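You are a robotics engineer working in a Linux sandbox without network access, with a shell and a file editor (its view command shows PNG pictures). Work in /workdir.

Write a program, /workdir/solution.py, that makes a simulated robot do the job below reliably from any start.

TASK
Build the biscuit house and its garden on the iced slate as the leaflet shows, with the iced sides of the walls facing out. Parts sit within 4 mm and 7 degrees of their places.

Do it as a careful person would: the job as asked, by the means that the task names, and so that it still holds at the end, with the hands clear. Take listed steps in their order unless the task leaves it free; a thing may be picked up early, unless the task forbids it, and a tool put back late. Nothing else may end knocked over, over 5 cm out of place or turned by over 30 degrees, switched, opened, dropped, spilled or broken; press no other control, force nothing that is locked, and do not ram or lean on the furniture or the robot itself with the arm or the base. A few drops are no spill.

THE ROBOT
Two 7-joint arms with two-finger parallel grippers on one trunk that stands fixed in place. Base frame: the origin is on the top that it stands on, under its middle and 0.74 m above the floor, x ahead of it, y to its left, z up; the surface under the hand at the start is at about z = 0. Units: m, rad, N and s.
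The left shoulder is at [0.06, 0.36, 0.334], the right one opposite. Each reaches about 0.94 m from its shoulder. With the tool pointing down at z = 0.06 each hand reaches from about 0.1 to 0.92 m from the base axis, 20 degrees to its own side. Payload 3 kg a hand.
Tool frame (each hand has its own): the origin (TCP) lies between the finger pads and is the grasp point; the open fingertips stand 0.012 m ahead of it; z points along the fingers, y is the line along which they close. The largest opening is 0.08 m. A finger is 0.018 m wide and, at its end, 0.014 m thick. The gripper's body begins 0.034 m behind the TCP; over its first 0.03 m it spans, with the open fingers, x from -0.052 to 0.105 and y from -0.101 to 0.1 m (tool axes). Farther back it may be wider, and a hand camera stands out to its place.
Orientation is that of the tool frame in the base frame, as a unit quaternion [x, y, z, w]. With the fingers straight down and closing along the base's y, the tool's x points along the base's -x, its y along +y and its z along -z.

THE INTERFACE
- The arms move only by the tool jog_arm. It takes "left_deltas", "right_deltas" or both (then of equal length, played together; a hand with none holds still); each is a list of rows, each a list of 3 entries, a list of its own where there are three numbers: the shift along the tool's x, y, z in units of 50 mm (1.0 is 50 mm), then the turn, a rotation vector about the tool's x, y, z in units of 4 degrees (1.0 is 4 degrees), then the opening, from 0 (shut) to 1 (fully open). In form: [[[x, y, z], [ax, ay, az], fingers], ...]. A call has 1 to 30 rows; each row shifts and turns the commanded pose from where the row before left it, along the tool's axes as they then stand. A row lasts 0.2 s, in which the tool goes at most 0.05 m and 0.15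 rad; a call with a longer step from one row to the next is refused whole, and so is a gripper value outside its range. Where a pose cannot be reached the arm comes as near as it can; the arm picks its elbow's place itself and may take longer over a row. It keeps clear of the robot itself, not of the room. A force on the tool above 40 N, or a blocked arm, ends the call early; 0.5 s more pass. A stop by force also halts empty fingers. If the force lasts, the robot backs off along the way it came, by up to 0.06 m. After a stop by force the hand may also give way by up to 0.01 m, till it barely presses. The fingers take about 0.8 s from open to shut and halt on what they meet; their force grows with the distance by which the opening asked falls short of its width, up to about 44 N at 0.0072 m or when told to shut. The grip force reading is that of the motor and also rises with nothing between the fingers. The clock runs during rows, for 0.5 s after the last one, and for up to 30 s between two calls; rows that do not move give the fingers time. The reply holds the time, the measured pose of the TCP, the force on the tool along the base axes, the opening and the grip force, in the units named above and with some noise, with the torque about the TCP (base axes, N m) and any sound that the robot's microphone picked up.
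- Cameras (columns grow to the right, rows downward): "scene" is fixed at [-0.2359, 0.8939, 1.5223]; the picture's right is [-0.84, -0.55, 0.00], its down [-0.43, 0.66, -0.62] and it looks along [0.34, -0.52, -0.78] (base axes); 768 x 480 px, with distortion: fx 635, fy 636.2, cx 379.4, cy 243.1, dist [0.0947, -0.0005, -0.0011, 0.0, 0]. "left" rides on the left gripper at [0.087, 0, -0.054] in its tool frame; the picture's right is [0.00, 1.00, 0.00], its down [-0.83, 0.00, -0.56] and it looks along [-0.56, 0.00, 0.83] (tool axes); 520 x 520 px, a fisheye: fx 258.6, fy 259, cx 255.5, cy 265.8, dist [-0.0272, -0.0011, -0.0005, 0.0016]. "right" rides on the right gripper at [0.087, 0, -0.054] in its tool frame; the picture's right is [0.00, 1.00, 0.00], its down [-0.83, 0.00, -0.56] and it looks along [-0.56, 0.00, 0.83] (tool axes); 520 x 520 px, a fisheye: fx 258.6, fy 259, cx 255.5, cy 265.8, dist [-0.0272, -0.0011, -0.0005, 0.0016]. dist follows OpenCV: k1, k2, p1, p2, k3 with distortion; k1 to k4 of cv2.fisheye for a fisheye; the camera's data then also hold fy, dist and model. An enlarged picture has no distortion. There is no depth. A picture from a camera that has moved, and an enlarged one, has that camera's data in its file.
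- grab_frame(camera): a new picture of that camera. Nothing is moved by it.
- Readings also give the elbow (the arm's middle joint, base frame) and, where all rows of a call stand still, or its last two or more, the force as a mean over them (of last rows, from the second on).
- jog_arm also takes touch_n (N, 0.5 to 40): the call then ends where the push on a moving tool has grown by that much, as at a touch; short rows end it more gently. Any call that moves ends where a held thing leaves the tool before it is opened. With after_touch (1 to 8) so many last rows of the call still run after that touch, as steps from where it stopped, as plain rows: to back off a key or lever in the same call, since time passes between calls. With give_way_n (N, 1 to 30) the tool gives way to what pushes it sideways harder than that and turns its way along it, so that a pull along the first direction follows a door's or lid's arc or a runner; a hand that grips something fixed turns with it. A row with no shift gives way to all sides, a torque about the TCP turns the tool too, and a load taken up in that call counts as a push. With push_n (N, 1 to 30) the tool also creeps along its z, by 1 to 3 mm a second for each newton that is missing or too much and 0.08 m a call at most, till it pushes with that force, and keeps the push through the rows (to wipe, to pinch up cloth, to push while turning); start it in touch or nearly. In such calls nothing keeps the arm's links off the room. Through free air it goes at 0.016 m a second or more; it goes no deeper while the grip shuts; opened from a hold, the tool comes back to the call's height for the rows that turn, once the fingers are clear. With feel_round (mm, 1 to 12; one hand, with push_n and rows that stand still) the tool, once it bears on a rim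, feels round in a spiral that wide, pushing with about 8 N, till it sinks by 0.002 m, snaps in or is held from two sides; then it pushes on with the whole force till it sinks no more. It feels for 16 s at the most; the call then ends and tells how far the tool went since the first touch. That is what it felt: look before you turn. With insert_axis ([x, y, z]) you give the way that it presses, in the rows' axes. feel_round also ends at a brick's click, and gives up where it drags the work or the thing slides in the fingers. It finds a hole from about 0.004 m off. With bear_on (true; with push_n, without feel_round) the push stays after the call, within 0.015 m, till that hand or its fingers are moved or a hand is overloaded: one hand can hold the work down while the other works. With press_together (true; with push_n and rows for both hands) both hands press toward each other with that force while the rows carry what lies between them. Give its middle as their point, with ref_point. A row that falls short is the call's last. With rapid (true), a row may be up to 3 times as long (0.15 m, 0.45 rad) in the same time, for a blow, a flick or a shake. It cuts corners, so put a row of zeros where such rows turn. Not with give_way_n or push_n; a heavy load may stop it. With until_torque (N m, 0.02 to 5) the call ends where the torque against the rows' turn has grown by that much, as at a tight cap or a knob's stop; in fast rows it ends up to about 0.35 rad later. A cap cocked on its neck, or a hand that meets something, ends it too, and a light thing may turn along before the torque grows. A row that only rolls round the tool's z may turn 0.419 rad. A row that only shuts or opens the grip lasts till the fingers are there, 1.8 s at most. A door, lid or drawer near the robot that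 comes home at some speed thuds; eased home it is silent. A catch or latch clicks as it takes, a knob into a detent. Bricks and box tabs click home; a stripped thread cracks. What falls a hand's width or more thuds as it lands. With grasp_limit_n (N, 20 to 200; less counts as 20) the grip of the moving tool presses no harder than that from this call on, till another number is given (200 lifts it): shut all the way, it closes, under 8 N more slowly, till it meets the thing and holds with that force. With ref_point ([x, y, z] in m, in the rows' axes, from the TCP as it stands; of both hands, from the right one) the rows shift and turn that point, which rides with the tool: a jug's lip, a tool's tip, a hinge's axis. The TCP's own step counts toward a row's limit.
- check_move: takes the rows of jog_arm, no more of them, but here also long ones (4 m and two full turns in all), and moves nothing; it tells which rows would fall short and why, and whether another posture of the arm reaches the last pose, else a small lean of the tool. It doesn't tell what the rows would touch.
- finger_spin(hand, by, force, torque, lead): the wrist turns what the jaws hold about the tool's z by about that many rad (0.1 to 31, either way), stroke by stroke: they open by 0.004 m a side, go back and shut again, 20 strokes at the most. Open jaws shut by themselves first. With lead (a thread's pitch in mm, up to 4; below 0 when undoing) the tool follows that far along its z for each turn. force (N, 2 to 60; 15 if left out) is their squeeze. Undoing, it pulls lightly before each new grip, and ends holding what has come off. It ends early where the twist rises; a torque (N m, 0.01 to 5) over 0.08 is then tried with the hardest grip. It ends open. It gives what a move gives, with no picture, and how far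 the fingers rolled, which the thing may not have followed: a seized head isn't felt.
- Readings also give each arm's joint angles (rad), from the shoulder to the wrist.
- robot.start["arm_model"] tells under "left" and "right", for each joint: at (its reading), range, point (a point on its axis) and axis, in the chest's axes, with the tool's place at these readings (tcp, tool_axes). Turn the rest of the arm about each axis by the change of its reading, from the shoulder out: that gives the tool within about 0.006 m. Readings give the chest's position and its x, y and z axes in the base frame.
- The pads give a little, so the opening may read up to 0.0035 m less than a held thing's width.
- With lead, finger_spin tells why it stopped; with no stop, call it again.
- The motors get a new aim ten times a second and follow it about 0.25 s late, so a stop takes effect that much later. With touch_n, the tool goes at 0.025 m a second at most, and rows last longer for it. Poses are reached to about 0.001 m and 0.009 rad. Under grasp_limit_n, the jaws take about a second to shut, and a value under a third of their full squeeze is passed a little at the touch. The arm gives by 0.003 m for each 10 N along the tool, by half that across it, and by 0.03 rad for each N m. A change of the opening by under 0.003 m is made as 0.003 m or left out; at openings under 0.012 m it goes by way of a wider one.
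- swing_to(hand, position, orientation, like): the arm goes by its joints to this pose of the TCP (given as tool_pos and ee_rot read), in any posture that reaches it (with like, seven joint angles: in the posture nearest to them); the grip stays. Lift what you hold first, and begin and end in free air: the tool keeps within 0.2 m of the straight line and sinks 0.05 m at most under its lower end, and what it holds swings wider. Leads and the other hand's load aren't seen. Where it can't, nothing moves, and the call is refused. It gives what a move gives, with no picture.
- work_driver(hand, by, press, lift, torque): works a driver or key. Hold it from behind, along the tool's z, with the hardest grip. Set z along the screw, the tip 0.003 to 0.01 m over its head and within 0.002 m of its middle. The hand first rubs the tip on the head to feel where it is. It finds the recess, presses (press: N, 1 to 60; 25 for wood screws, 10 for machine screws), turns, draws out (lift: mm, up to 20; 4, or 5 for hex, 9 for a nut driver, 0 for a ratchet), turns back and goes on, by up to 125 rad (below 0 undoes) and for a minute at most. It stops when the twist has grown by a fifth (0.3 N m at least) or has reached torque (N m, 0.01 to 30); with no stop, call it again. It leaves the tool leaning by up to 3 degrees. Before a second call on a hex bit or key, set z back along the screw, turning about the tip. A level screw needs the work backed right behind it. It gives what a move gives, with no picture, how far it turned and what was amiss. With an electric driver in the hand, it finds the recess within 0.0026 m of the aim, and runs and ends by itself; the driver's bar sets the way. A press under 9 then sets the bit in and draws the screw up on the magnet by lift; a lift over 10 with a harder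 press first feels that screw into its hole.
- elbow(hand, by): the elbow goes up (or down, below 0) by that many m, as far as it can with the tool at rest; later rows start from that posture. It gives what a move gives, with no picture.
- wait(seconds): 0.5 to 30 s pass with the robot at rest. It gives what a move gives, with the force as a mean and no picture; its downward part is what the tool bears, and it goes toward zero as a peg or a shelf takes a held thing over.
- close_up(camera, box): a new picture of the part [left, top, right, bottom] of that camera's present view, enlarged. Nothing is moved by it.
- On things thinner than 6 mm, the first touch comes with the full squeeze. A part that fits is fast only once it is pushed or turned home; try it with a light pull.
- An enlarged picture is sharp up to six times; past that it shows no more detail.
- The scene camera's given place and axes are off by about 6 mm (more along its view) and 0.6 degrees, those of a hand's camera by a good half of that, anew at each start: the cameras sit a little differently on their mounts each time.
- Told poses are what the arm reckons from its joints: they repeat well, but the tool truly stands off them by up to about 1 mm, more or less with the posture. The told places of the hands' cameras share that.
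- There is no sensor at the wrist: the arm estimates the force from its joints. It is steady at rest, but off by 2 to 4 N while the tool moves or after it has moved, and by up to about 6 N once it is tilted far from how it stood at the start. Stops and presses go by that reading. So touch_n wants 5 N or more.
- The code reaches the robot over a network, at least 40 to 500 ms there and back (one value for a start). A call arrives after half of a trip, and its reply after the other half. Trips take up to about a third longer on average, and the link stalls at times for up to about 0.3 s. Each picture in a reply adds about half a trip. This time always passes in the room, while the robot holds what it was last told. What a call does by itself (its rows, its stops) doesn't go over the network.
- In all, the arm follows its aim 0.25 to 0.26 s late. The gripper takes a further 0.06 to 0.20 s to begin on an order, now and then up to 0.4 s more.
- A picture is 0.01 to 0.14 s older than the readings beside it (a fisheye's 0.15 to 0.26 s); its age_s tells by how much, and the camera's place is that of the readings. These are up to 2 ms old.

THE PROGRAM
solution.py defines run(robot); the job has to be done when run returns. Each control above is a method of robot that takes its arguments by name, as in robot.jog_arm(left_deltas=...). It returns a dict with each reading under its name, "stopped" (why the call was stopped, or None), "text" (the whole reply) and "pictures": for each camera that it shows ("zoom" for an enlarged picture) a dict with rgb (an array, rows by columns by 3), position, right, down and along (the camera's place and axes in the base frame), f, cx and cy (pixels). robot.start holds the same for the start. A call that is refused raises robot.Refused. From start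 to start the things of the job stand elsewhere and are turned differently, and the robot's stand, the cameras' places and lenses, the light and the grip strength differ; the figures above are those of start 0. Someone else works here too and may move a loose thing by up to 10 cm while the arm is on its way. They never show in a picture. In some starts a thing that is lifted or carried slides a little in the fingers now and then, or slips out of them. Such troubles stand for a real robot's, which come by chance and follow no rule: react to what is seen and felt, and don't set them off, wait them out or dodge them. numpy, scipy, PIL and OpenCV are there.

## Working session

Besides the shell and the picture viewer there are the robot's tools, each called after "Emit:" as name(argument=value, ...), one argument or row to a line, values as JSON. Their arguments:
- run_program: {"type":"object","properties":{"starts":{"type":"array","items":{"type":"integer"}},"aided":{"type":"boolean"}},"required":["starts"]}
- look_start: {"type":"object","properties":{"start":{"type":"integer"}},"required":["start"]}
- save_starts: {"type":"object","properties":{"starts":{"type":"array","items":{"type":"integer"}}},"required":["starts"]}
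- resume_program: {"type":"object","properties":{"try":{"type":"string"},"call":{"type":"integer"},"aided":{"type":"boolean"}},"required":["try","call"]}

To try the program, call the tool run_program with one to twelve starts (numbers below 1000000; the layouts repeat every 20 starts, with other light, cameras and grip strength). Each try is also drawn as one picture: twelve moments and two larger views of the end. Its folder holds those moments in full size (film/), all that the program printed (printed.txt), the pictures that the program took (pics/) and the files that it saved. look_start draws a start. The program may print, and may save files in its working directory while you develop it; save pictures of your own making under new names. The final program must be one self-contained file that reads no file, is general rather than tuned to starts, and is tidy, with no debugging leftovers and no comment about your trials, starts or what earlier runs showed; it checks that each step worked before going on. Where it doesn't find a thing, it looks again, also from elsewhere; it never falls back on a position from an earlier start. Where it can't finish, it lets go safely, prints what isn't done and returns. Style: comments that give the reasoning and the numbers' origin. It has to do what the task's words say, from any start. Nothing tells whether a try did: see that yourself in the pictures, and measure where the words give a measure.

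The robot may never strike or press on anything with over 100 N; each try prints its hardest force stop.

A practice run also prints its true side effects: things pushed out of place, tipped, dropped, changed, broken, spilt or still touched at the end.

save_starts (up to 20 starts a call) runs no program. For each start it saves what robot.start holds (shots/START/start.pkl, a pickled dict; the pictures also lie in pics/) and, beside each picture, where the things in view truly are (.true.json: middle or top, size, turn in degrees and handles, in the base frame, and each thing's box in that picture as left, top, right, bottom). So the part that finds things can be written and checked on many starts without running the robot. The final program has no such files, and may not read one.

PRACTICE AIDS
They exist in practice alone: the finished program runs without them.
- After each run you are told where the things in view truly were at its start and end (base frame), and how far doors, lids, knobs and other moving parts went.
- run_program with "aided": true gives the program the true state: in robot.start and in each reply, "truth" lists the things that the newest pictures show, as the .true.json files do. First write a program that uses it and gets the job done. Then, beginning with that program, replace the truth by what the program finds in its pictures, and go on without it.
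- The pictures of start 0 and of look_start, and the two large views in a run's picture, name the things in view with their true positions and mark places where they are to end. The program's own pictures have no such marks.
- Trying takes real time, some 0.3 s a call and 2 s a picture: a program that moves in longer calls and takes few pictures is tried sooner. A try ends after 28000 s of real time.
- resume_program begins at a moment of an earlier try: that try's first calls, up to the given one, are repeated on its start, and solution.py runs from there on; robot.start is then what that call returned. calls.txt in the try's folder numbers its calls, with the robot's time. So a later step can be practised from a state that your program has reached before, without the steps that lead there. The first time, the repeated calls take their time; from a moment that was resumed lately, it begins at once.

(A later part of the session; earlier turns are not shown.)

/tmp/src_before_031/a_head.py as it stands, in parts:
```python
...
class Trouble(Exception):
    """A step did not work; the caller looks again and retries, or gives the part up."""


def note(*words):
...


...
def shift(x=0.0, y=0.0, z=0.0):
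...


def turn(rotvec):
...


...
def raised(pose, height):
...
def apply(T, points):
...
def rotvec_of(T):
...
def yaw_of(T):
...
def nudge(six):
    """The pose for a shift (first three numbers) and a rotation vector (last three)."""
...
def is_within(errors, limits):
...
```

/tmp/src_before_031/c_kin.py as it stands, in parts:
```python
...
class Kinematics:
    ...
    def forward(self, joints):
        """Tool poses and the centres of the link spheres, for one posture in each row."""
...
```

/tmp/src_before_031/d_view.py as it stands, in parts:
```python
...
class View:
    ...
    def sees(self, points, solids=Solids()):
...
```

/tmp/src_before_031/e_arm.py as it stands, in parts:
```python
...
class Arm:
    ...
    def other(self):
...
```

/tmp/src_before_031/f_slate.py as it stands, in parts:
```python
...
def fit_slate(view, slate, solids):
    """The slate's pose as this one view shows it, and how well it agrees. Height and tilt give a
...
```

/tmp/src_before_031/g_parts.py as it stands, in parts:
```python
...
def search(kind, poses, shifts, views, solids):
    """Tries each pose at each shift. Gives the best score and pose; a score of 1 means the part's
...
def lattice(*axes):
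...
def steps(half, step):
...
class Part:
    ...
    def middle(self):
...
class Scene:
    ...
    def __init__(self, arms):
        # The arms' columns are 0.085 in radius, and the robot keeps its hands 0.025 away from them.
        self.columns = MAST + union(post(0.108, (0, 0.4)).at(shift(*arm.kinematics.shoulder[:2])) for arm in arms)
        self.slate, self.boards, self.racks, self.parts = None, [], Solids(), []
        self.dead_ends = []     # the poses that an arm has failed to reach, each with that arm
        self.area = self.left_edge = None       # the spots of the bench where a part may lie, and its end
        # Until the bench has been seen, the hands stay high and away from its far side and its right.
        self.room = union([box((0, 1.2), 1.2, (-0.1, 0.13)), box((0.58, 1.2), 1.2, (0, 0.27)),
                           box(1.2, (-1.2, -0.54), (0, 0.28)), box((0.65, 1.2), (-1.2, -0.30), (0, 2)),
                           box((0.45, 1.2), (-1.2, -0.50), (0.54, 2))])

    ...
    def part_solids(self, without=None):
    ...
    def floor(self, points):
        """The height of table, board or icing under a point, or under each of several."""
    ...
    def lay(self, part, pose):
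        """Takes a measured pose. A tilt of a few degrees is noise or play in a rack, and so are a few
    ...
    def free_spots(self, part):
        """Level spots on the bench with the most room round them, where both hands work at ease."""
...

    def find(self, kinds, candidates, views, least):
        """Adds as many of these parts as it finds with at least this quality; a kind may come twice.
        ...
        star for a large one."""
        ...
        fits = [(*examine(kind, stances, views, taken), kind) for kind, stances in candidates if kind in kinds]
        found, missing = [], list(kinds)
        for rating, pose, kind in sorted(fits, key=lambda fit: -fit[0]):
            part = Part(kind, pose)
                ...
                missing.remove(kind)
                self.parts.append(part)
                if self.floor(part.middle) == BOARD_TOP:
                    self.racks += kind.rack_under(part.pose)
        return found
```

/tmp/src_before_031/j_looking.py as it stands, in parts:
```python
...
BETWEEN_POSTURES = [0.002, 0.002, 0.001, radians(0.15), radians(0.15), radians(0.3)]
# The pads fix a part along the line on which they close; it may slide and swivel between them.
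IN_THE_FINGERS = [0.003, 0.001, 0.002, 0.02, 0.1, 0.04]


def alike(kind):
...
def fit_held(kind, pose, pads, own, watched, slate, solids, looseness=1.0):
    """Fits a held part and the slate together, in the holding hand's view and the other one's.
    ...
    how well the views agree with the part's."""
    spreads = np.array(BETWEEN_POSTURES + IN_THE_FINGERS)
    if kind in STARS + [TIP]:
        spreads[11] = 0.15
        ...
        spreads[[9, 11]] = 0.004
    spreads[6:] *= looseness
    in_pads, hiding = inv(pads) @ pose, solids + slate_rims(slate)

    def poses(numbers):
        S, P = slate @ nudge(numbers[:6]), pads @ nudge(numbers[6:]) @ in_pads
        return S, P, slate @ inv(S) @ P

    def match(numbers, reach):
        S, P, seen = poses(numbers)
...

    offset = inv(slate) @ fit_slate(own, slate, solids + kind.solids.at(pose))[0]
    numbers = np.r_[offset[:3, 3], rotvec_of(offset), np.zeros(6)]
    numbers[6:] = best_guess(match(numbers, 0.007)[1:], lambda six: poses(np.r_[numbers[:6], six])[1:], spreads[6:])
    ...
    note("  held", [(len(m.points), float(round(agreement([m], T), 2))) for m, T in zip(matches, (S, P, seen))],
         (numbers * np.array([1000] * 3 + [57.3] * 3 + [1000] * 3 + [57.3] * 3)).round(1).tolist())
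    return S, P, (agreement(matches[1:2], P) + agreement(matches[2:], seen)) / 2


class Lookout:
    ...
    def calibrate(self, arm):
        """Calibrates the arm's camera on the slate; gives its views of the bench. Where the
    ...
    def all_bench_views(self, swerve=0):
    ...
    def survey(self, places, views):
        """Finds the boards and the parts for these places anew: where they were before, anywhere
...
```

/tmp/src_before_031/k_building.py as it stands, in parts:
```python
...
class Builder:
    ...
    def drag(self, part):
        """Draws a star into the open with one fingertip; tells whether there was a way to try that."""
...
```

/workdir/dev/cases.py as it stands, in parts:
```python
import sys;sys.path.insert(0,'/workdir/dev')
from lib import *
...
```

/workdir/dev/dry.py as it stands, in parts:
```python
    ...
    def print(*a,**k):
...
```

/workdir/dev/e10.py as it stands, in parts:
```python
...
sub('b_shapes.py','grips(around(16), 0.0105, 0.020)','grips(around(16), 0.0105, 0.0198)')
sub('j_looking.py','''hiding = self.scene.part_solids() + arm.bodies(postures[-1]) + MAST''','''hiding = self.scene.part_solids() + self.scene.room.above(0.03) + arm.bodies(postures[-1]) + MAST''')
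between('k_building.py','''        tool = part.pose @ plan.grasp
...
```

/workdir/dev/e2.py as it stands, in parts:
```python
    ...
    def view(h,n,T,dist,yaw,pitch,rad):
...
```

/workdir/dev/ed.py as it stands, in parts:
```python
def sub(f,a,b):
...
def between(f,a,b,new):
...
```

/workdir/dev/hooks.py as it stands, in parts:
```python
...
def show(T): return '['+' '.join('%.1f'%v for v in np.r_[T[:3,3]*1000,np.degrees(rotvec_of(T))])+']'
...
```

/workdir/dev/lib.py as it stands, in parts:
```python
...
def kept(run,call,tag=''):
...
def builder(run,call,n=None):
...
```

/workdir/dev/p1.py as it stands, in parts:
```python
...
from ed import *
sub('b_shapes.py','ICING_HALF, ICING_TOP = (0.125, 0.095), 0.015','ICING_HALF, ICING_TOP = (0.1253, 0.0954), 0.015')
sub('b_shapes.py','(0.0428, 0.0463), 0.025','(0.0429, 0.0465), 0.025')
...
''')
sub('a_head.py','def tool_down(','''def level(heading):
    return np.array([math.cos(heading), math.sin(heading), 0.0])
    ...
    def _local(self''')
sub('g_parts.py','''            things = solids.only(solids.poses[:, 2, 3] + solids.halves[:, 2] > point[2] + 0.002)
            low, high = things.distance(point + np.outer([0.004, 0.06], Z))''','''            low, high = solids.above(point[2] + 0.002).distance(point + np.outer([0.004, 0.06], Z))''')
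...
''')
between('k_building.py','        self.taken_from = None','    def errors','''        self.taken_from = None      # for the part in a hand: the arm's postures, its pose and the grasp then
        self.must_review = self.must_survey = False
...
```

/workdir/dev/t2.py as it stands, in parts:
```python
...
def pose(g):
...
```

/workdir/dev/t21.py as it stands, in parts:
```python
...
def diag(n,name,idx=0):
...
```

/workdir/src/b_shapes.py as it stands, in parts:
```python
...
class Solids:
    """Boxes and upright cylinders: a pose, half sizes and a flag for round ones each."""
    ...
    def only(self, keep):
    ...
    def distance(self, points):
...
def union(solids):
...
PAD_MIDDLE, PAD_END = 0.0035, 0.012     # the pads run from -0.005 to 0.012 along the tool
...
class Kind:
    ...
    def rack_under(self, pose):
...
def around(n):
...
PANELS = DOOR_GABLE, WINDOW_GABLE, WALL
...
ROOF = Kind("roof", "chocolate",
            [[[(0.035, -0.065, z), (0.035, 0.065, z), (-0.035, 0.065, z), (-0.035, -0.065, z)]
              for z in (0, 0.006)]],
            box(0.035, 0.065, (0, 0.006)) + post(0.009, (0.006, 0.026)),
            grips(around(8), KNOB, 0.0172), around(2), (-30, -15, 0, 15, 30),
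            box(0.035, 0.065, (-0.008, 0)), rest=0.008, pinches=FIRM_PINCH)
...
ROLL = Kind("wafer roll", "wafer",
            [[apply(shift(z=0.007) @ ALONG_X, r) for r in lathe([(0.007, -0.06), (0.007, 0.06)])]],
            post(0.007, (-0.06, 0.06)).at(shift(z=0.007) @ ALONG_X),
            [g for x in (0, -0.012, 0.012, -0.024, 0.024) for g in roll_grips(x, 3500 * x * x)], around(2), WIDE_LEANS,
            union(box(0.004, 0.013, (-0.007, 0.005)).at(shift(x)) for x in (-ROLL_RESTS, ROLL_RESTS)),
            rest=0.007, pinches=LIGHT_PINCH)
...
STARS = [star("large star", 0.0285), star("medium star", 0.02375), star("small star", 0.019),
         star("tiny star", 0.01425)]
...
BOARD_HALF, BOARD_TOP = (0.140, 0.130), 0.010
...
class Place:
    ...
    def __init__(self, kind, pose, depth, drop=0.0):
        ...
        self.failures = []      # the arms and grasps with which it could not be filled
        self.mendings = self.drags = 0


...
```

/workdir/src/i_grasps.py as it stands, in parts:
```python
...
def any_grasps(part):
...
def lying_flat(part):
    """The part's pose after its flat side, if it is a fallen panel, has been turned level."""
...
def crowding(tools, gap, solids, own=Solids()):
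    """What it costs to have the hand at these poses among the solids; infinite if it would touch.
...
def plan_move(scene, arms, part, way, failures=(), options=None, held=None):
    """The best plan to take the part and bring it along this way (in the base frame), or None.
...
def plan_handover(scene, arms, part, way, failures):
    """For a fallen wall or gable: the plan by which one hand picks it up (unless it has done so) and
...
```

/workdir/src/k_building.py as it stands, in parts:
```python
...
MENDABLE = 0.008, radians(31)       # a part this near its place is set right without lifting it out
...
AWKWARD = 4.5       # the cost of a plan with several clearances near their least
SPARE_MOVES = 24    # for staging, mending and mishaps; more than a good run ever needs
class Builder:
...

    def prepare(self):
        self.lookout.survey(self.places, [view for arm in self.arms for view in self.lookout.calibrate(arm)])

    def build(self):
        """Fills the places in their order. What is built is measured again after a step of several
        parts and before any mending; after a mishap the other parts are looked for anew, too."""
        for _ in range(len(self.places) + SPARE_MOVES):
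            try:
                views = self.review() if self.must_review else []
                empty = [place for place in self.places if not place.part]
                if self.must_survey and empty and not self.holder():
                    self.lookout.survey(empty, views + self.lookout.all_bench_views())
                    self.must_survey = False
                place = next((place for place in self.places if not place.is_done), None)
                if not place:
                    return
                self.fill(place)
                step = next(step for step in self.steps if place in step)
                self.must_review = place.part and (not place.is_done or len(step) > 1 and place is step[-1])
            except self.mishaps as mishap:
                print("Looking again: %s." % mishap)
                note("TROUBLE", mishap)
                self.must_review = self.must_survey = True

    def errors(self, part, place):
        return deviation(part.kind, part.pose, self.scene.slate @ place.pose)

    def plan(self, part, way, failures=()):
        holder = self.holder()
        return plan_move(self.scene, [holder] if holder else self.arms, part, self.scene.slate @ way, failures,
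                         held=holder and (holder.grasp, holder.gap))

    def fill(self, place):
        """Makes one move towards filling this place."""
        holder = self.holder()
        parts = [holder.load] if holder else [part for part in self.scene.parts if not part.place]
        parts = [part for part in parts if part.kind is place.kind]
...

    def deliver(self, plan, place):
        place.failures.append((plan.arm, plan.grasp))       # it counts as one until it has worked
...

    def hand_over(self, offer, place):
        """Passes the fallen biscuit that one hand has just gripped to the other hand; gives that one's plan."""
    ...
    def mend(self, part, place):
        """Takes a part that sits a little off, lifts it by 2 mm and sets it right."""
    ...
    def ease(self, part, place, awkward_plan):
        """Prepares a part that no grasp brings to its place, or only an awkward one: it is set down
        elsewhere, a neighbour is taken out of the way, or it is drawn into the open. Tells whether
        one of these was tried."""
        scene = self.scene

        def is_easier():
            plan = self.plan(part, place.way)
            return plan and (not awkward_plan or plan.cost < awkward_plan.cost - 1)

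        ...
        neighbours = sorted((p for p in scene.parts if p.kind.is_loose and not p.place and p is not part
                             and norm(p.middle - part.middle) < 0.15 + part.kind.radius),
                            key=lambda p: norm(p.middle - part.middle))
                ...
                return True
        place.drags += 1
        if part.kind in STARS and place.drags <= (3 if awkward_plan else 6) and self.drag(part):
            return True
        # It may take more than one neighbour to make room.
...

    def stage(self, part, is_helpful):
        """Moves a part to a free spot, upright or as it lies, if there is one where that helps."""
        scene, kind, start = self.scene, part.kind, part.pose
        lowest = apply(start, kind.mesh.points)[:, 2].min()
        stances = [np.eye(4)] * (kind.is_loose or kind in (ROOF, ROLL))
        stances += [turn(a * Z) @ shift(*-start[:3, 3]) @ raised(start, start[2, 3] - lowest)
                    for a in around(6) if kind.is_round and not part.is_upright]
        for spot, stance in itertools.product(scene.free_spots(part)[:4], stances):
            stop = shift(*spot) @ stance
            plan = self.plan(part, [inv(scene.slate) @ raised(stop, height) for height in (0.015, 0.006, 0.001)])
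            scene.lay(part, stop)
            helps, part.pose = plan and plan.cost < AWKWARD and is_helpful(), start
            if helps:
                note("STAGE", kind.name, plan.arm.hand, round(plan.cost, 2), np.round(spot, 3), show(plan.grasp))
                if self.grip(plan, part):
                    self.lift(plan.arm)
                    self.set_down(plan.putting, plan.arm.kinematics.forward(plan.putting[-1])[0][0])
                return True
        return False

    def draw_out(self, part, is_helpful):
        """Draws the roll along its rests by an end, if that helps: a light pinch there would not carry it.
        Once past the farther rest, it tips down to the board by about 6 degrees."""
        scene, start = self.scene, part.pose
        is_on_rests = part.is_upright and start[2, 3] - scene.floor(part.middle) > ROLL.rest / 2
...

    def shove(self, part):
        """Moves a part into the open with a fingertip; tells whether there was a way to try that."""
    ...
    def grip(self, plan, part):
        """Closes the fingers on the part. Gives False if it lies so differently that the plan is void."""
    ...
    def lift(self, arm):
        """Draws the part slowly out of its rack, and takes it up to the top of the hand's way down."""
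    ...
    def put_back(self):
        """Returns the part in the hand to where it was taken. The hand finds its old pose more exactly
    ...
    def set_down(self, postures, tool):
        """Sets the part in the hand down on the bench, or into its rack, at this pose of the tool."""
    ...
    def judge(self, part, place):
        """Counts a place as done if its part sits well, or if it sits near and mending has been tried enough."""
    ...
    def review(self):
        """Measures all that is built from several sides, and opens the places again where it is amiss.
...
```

```bash
cd /workdir && cat > /tmp/e.py <<'E'
import sys;sys.path.insert(0,'/workdir/dev')
from ed import *
sub('a_head.py','''    """A step did not work; the caller looks again and retries, or gives the part up."""
''','''    """A step did not work; the caller looks again and retries."""


class Impasse(Trouble):
    """There is nothing left to try, unless a new look shows things otherwise."""
''')
sub('b_shapes.py','self.mendings = self.drags = 0','self.mendings = self.shoves = 0\n        self.is_deferred = False        # behind the other places of its step')
sub('g_parts.py','''                self.parts.append(part)
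                if self.floor(part.middle) == BOARD_TOP:
                    self.racks += kind.rack_under(part.pose)
''','''                self.parts.append(part)
''')
sub('g_parts.py','''        found, missing = [], list(kinds)
''','''        fits = [(rating / (1 + self.is_background(Part(kind, pose))), pose, kind) for rating, pose, kind in fits
                if rating > least]
        found, missing = [], list(kinds)
''')
sub('g_parts.py','''    def find(self, kinds''','''    def remember(self, views):
        """Keeps what the bench was like before anything was taken: each upright part stood in its rack."""
        self.first_views, self.first_solids = views, self.part_solids()
        self.racks = union(part.kind.rack_under(part.pose) for part in self.parts
                           if self.floor(part.middle) == BOARD_TOP)

    def is_background(self, part):
        """Whether the first views show something like this already, at a spot where no part was then."""
        views = [view for view in self.first_views if view.sees(part.middle[None])[0]]
        return (self.first_solids.distance(part.middle) > 0.01
                and search(part.kind, [part.pose], lattice(*[steps(0.002, 0.002)] * 3), views, self.first_solids)[0] > 0.3)

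    def find(self, kinds''')
sub('g_parts.py','''        self.dead_ends = [] ''','''        self.first_views, self.first_solids = [], Solids()
        self.dead_ends = [] ''')
between('k_building.py','    def prepare(self):','    def errors(','''    def prepare(self):
        views = [view for arm in self.arms for view in self.lookout.calibrate(arm)]
        self.lookout.survey(self.places, views)
        self.scene.remember(views)

    def open_places(self):
        """Those of the first step that is not yet done."""
        return next(filter(None, ([place for place in step if not place.is_done] for step in self.steps)), [])

    def build(self):
        """Fills the places in their order. What is built is measured again after a step of several
        parts and before any mending; after a mishap the other parts are looked for anew, too."""
        impasses = 0
        for _ in range(len(self.places) + SPARE_MOVES):
            try:
                views = self.review() if self.must_review else []
                empty = [place for place in self.places if not place.part]
                if self.must_survey and empty and not self.holder():
                    self.lookout.survey(empty, views + self.lookout.all_bench_views(-25 * impasses))
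                    self.must_survey = False
                if not (places := self.open_places()):
                    return
                place = min(places, key=lambda place: place.is_deferred)
                self.fill(place)
                impasses = 0
                if place.part and (not place.is_done or places == [place] and places not in self.steps):
                    self.must_review = True
            except self.mishaps as mishap:
                note("TROUBLE", mishap)
                impasses += isinstance(mishap, Impasse)
                if impasses == 3:
                    raise
                print("Looking again: %s." % mishap)
                self.must_review = self.must_survey = True

''')
between('k_building.py','    def plan(self, part','    def deliver(','''    def plan(self, part, way, failures=(), options=None):
        holder = self.holder()
        return plan_move(self.scene, [holder] if holder else self.arms, part, self.scene.slate @ way, failures, options,
                         held=holder and (holder.grasp, holder.gap))

    def best_plan(self, parts, place):
        """The plan for one of these parts to reach the place, by one hand or else by two, and that part.
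        Without a plan, it gives the part that has fallen, if any."""
        plans = [(plan, part) for part in parts if (plan := self.plan(part, place.way, place.failures))]
        if plans:
            return min(plans, key=lambda choice: choice[0].cost)
        part = min(parts, key=lambda part: part.pose[2, 2])
        if self.holder() or part.is_upright or part.kind not in PANELS:
            return None, part
        return plan_handover(self.scene, self.arms, part, self.scene.slate @ place.way, place.failures), part

    def fill(self, place):
        """Makes one move towards filling this place."""
        holder = self.holder()
        parts = [holder.load] if holder else [part for part in self.scene.parts if not part.place]
        parts = [part for part in parts if part.kind is place.kind]
        if holder and (place.part or not parts or len(place.failures) % 2 == 0):
            return self.put_back()      # a second failure calls for a new grasp
        if place.part:
            return self.mend(place.part, place)
        if not parts:
            raise Impasse("no %s was found" % place.kind.name)
        for part in parts:
            if not holder and is_within(self.errors(part, place), MENDABLE):
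                return self.judge(part, place)
        plan, part = self.best_plan(parts, place)
        if holder:
            return self.deliver(plan, place) if plan else self.put_back()
        if not (plan or place.is_deferred) and any(other.kind is not place.kind for other in self.open_places()):
            place.is_deferred = True        # taking the step's other parts away may make room
            return
        if (not plan or plan.cost > AWKWARD + 2 * bool(plan.sequel)) and self.ease(part, place, plan):
            return
        if not plan:
            raise Impasse("no grasp suits the %s" % place.kind.name)
        note("PLAN", part.kind.name, plan.arm.hand, round(plan.cost, 2), show(plan.grasp))
        if self.grip(plan, part):
            self.deliver(self.hand_over(plan, place) if plan.sequel else plan, place)

''')
sub('k_building.py','''            plan = self.plan(part, place.way)
            return plan and''','''            plan = self.best_plan([part], place)[0]
            return plan and''')
sub('k_building.py','or it is drawn into the open','or it is shoved into the open')
sub('k_building.py','''                             and norm(p.middle - part.middle) < 0.15 + part.kind.radius),''','''                             and min(norm(p.middle - part.middle), norm(p.middle - seat)) < 0.15 + part.kind.radius),''')
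sub('k_building.py','''        scene = self.scene

        def is_easier''','''        scene, seat = self.scene, (self.scene.slate @ place.pose)[:3, 3]

        def is_easier''')
sub('k_building.py','''        place.drags += 1
        if part.kind in STARS and place.drags <= (3 if awkward_plan else 6) and self.drag(part):
''','''        place.shoves += 1
        if (part.kind in STARS or part.pose[2, 2] < 0.9) and place.shoves <= (3 if awkward_plan else 7) \\
                and self.shove(part):
''')
between('k_building.py','    def stage(self','    def draw_out(','''    def stage(self, part, is_helpful):
        """Moves a part to a free spot, upright or lying, if there is one where that helps."""
        scene, kind, start, flat = self.scene, part.kind, part.pose, lying_flat(part)
        lying = shift(*-part.middle[:2], -apply(flat, kind.mesh.points)[:, 2].min()) @ flat
        stances = [np.eye(4)] * (kind.is_loose or kind in (ROOF, ROLL))
        stances += [turn(a * Z) @ lying for a in around(6) if (kind.is_round or kind in PANELS) and start[2, 2] < 0.9]
        solids = scene.solids(without=part) + scene.columns
        options = sorted(((grasp, width, cost) for grasp, width, cost in any_grasps(part)
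                          if np.isfinite(crowding([start @ grasp], width + 0.006, solids))), key=lambda option: option[2])
        for spot, stance in itertools.product(scene.free_spots(part)[:4] if options else [], stances):
            stop = shift(*spot) @ stance
            way = [inv(scene.slate) @ raised(stop, height) for height in (0.015, 0.006, 0.001)]
            plan = self.plan(part, way, options=options[:80] if kind in PANELS else None)
            scene.lay(part, stop)
            helps, part.pose = plan and plan.cost < AWKWARD + 2 * (kind in PANELS) and is_helpful(), start
            if helps:
                note("STAGE", kind.name, plan.arm.hand, round(plan.cost, 2), np.round(spot, 3), show(plan.grasp))
                if self.grip(plan, part):
                    self.lift(plan.arm)
                    self.set_down(plan.putting, plan.arm.kinematics.forward(plan.putting[-1])[0][0])
                return True
        return False

''')
# squash
sub('j_looking.py','''    spreads = np.array(BETWEEN_POSTURES + IN_THE_FINGERS)
''','''    spreads = np.array(BETWEEN_POSTURES + IN_THE_FINGERS + [STAR_GIVE if kind in STARS else 1e-6] * 2)
''')
sub('j_looking.py','spreads[6:] *= looseness','spreads[6:12] *= looseness')
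sub('j_looking.py','''IN_THE_FINGERS = [0.003, 0.001, 0.002, 0.02, 0.1, 0.04]
''','''IN_THE_FINGERS = [0.003, 0.001, 0.002, 0.02, 0.1, 0.04]
STAR_GIVE = 0.03        # the share by which a star may be narrower, along that line and across it
''')
sub('j_looking.py','''    def poses(numbers):
        S, P = slate @ nudge(numbers[:6]), pads @ nudge(numbers[6:]) @ in_pads
''','''    def poses(numbers):
        axes = turn(-yaw_of(inv(in_pads) @ turn(pi / 2 * Z)) * Z)
        squeezed = inv(axes) @ np.diag([*1 + numbers[12:], 1, 1]) @ axes
        S, P = slate @ nudge(numbers[:6]), pads @ nudge(numbers[6:12]) @ in_pads @ squeezed
''')
sub('j_looking.py','rotvec_of(offset), np.zeros(6)]','rotvec_of(offset), np.zeros(8)]')
sub('j_looking.py','[1000] * 3 + [57.3] * 3)).round','[1000] * 3 + [57.3] * 3 + [100] * 2)).round')
sub('j_looking.py','    return S, P, (agreement','    return S, poses(np.r_[numbers[:12], 0, 0])[1], (agreement')
E
python /tmp/e.py; cat > /tmp/s.py <<'E'
import sys;sys.path.insert(0,'/workdir/dev')
from lib import *
import lib
lib.note=lambda *a:print(*a)
for run,cs,g in (('030_start97',(1023,1027),[0.9,1.5,16.9,76.4,-132.3,20.5]),('030_start97',(1139,1143),[-0.5,0.8,16.3,145.6,-84.0,25.7]),('030_start97',(809,813),None)):
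    b,P=builder(run,cs[0]);sc=b.scene
    if g is None: g=[float(x) for x in re.findall(r'\[(.*)\]',[l for l in open('/workdir/runs/%s/log.txt'%run) if 'PLAN large' in l][-1])[0].split()]
    g=np.array(g);g=shift(*g[:3]/1000)@turn(np.radians(g[3:]))
    for i,c in enumerate(cs):
        k,T,vs,S=kept(run,c,'gauge');S=S.only(S.poses[:,2,3]>.03);sl=fit_slate(vs[1],sc.slate,S)[0]
        r=fit_held(k,vs[0].tool@inv(g),vs[0].tool@shift(z=PAD_MIDDLE),*vs,sl,S,.25 if i else 1)
        if i and r[2]<.85: r=fit_held(k,vs[0].tool@inv(g),vs[0].tool@shift(z=PAD_MIDDLE),*vs,sl,S,1)
        g=inv(r[1])@vs[0].tool
E
export OMP_NUM_THREADS=1; python /tmp/s.py | sed 's/, /,/g'
```

```text
  held [(195,0.97),(64,0.94),(0,0.0)] [0.0,0.2,0.2,0.0,0.0,-0.0,-1.6,0.9,1.9,0.3,2.4,0.4,-3.1,-1.2]
  held [(121,0.98),(66,0.98),(63,0.86)] [-0.1,0.0,-0.1,-0.1,-0.0,0.0,0.6,0.1,-0.5,0.1,0.7,0.8,-3.9,-1.6]
  held [(245,0.99),(49,0.9),(62,0.81)] [0.0,-0.0,-0.3,-0.1,0.1,0.0,-1.4,0.1,0.6,-0.1,-2.4,1.3,-4.6,-5.8]
  held [(130,1.0),(54,0.33),(43,0.77)] [0.1,0.0,0.1,0.0,0.1,0.0,0.9,-0.1,0.5,-0.0,1.0,2.8,0.1,-5.8]
  held [(130,1.0),(55,0.78),(42,0.9)] [0.1,0.0,0.0,0.0,0.1,0.0,0.8,0.9,3.2,-1.0,-6.6,9.5,-3.5,-4.2]
  held [(181,0.96),(89,1.0),(0,0.0)] [0.0,0.1,0.3,-0.0,0.0,-0.0,-0.0,0.4,0.8,-0.3,0.2,-0.2,-1.7,0.7]
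  held [(112,0.96),(91,0.98),(82,0.98)] [-0.1,-0.1,0.1,-0.0,-0.0,-0.0,0.3,0.0,-0.2,0.1,0.0,0.4,-1.6,0.2]
```

```bash
cd /workdir && ls src dev && wc -l src/*.py && cat dev/mk.sh && sh dev/mk.sh && wc -l solution.py
```

```text
dev:
base.py
cal6.npy
cases.py
dry.py
e1.py
e10.py
e2.py
e3.py
e4.py
e5.py
e6.py
e7.py
e8.py
e9.py
ed.py
hooks.py
kin.py
lg.py
lib.py
mk.sh
mont.py
o1
o2
p1.py
p10.py
p11.py
p12.py
p2.py
p3.py
p4.py
p5.py
p6.py
p7.py
p8.py
p9.py
skip.py
sol011.py
src_014
t1.py
t10.py
t11.py
t12.py
t13.py
t14.py
t15.py
t16.py
t17.py
t2.py
t20.py
t21.py
t22.py
t23.py
t24.py
t25.py
t3.py
t30.py
t31.py
t32.py
t33.py
t34.py
t35.py
t36.py
t37.py
t38.py
t4.py
t40.py
t41.py
t42.py
t43.py
t44.py
t45.py
t46.py
t47.py
t48.py
t5.py
t50.py
t51.py
t52.py
t53.py
t54.py
t55.py
t56.py
t57.py
t58.py
t59.py
t6.py
t60.py
t61.py
t62.py
t63.py
t64.py
t65.py
t66.py
t67.py
t68.py
t69.py
t70.py
t71.py
top.py
vis.py

src:
a_head.py
b_shapes.py
c_kin.py
d_view.py
e_arm.py
f_slate.py
g_parts.py
h_paths.py
i_grasps.py
j_looking.py
k_building.py
   107 src/a_head.py
   357 src/b_shapes.py
   132 src/c_kin.py
   142 src/d_view.py
   167 src/e_arm.py
   212 src/f_slate.py
   440 src/g_parts.py
   184 src/h_paths.py
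   308 src/i_grasps.py
   319 src/j_looking.py
   478 src/k_building.py
  2846 total
cd /workdir && cat src/*.py dev/hooks.py $1 > solution.py && python -c "import ast;ast.parse(open('solution.py').read())" && python -m pyflakes solution.py 2>/dev/null | grep -v redefinition | head
2910 solution.py
```

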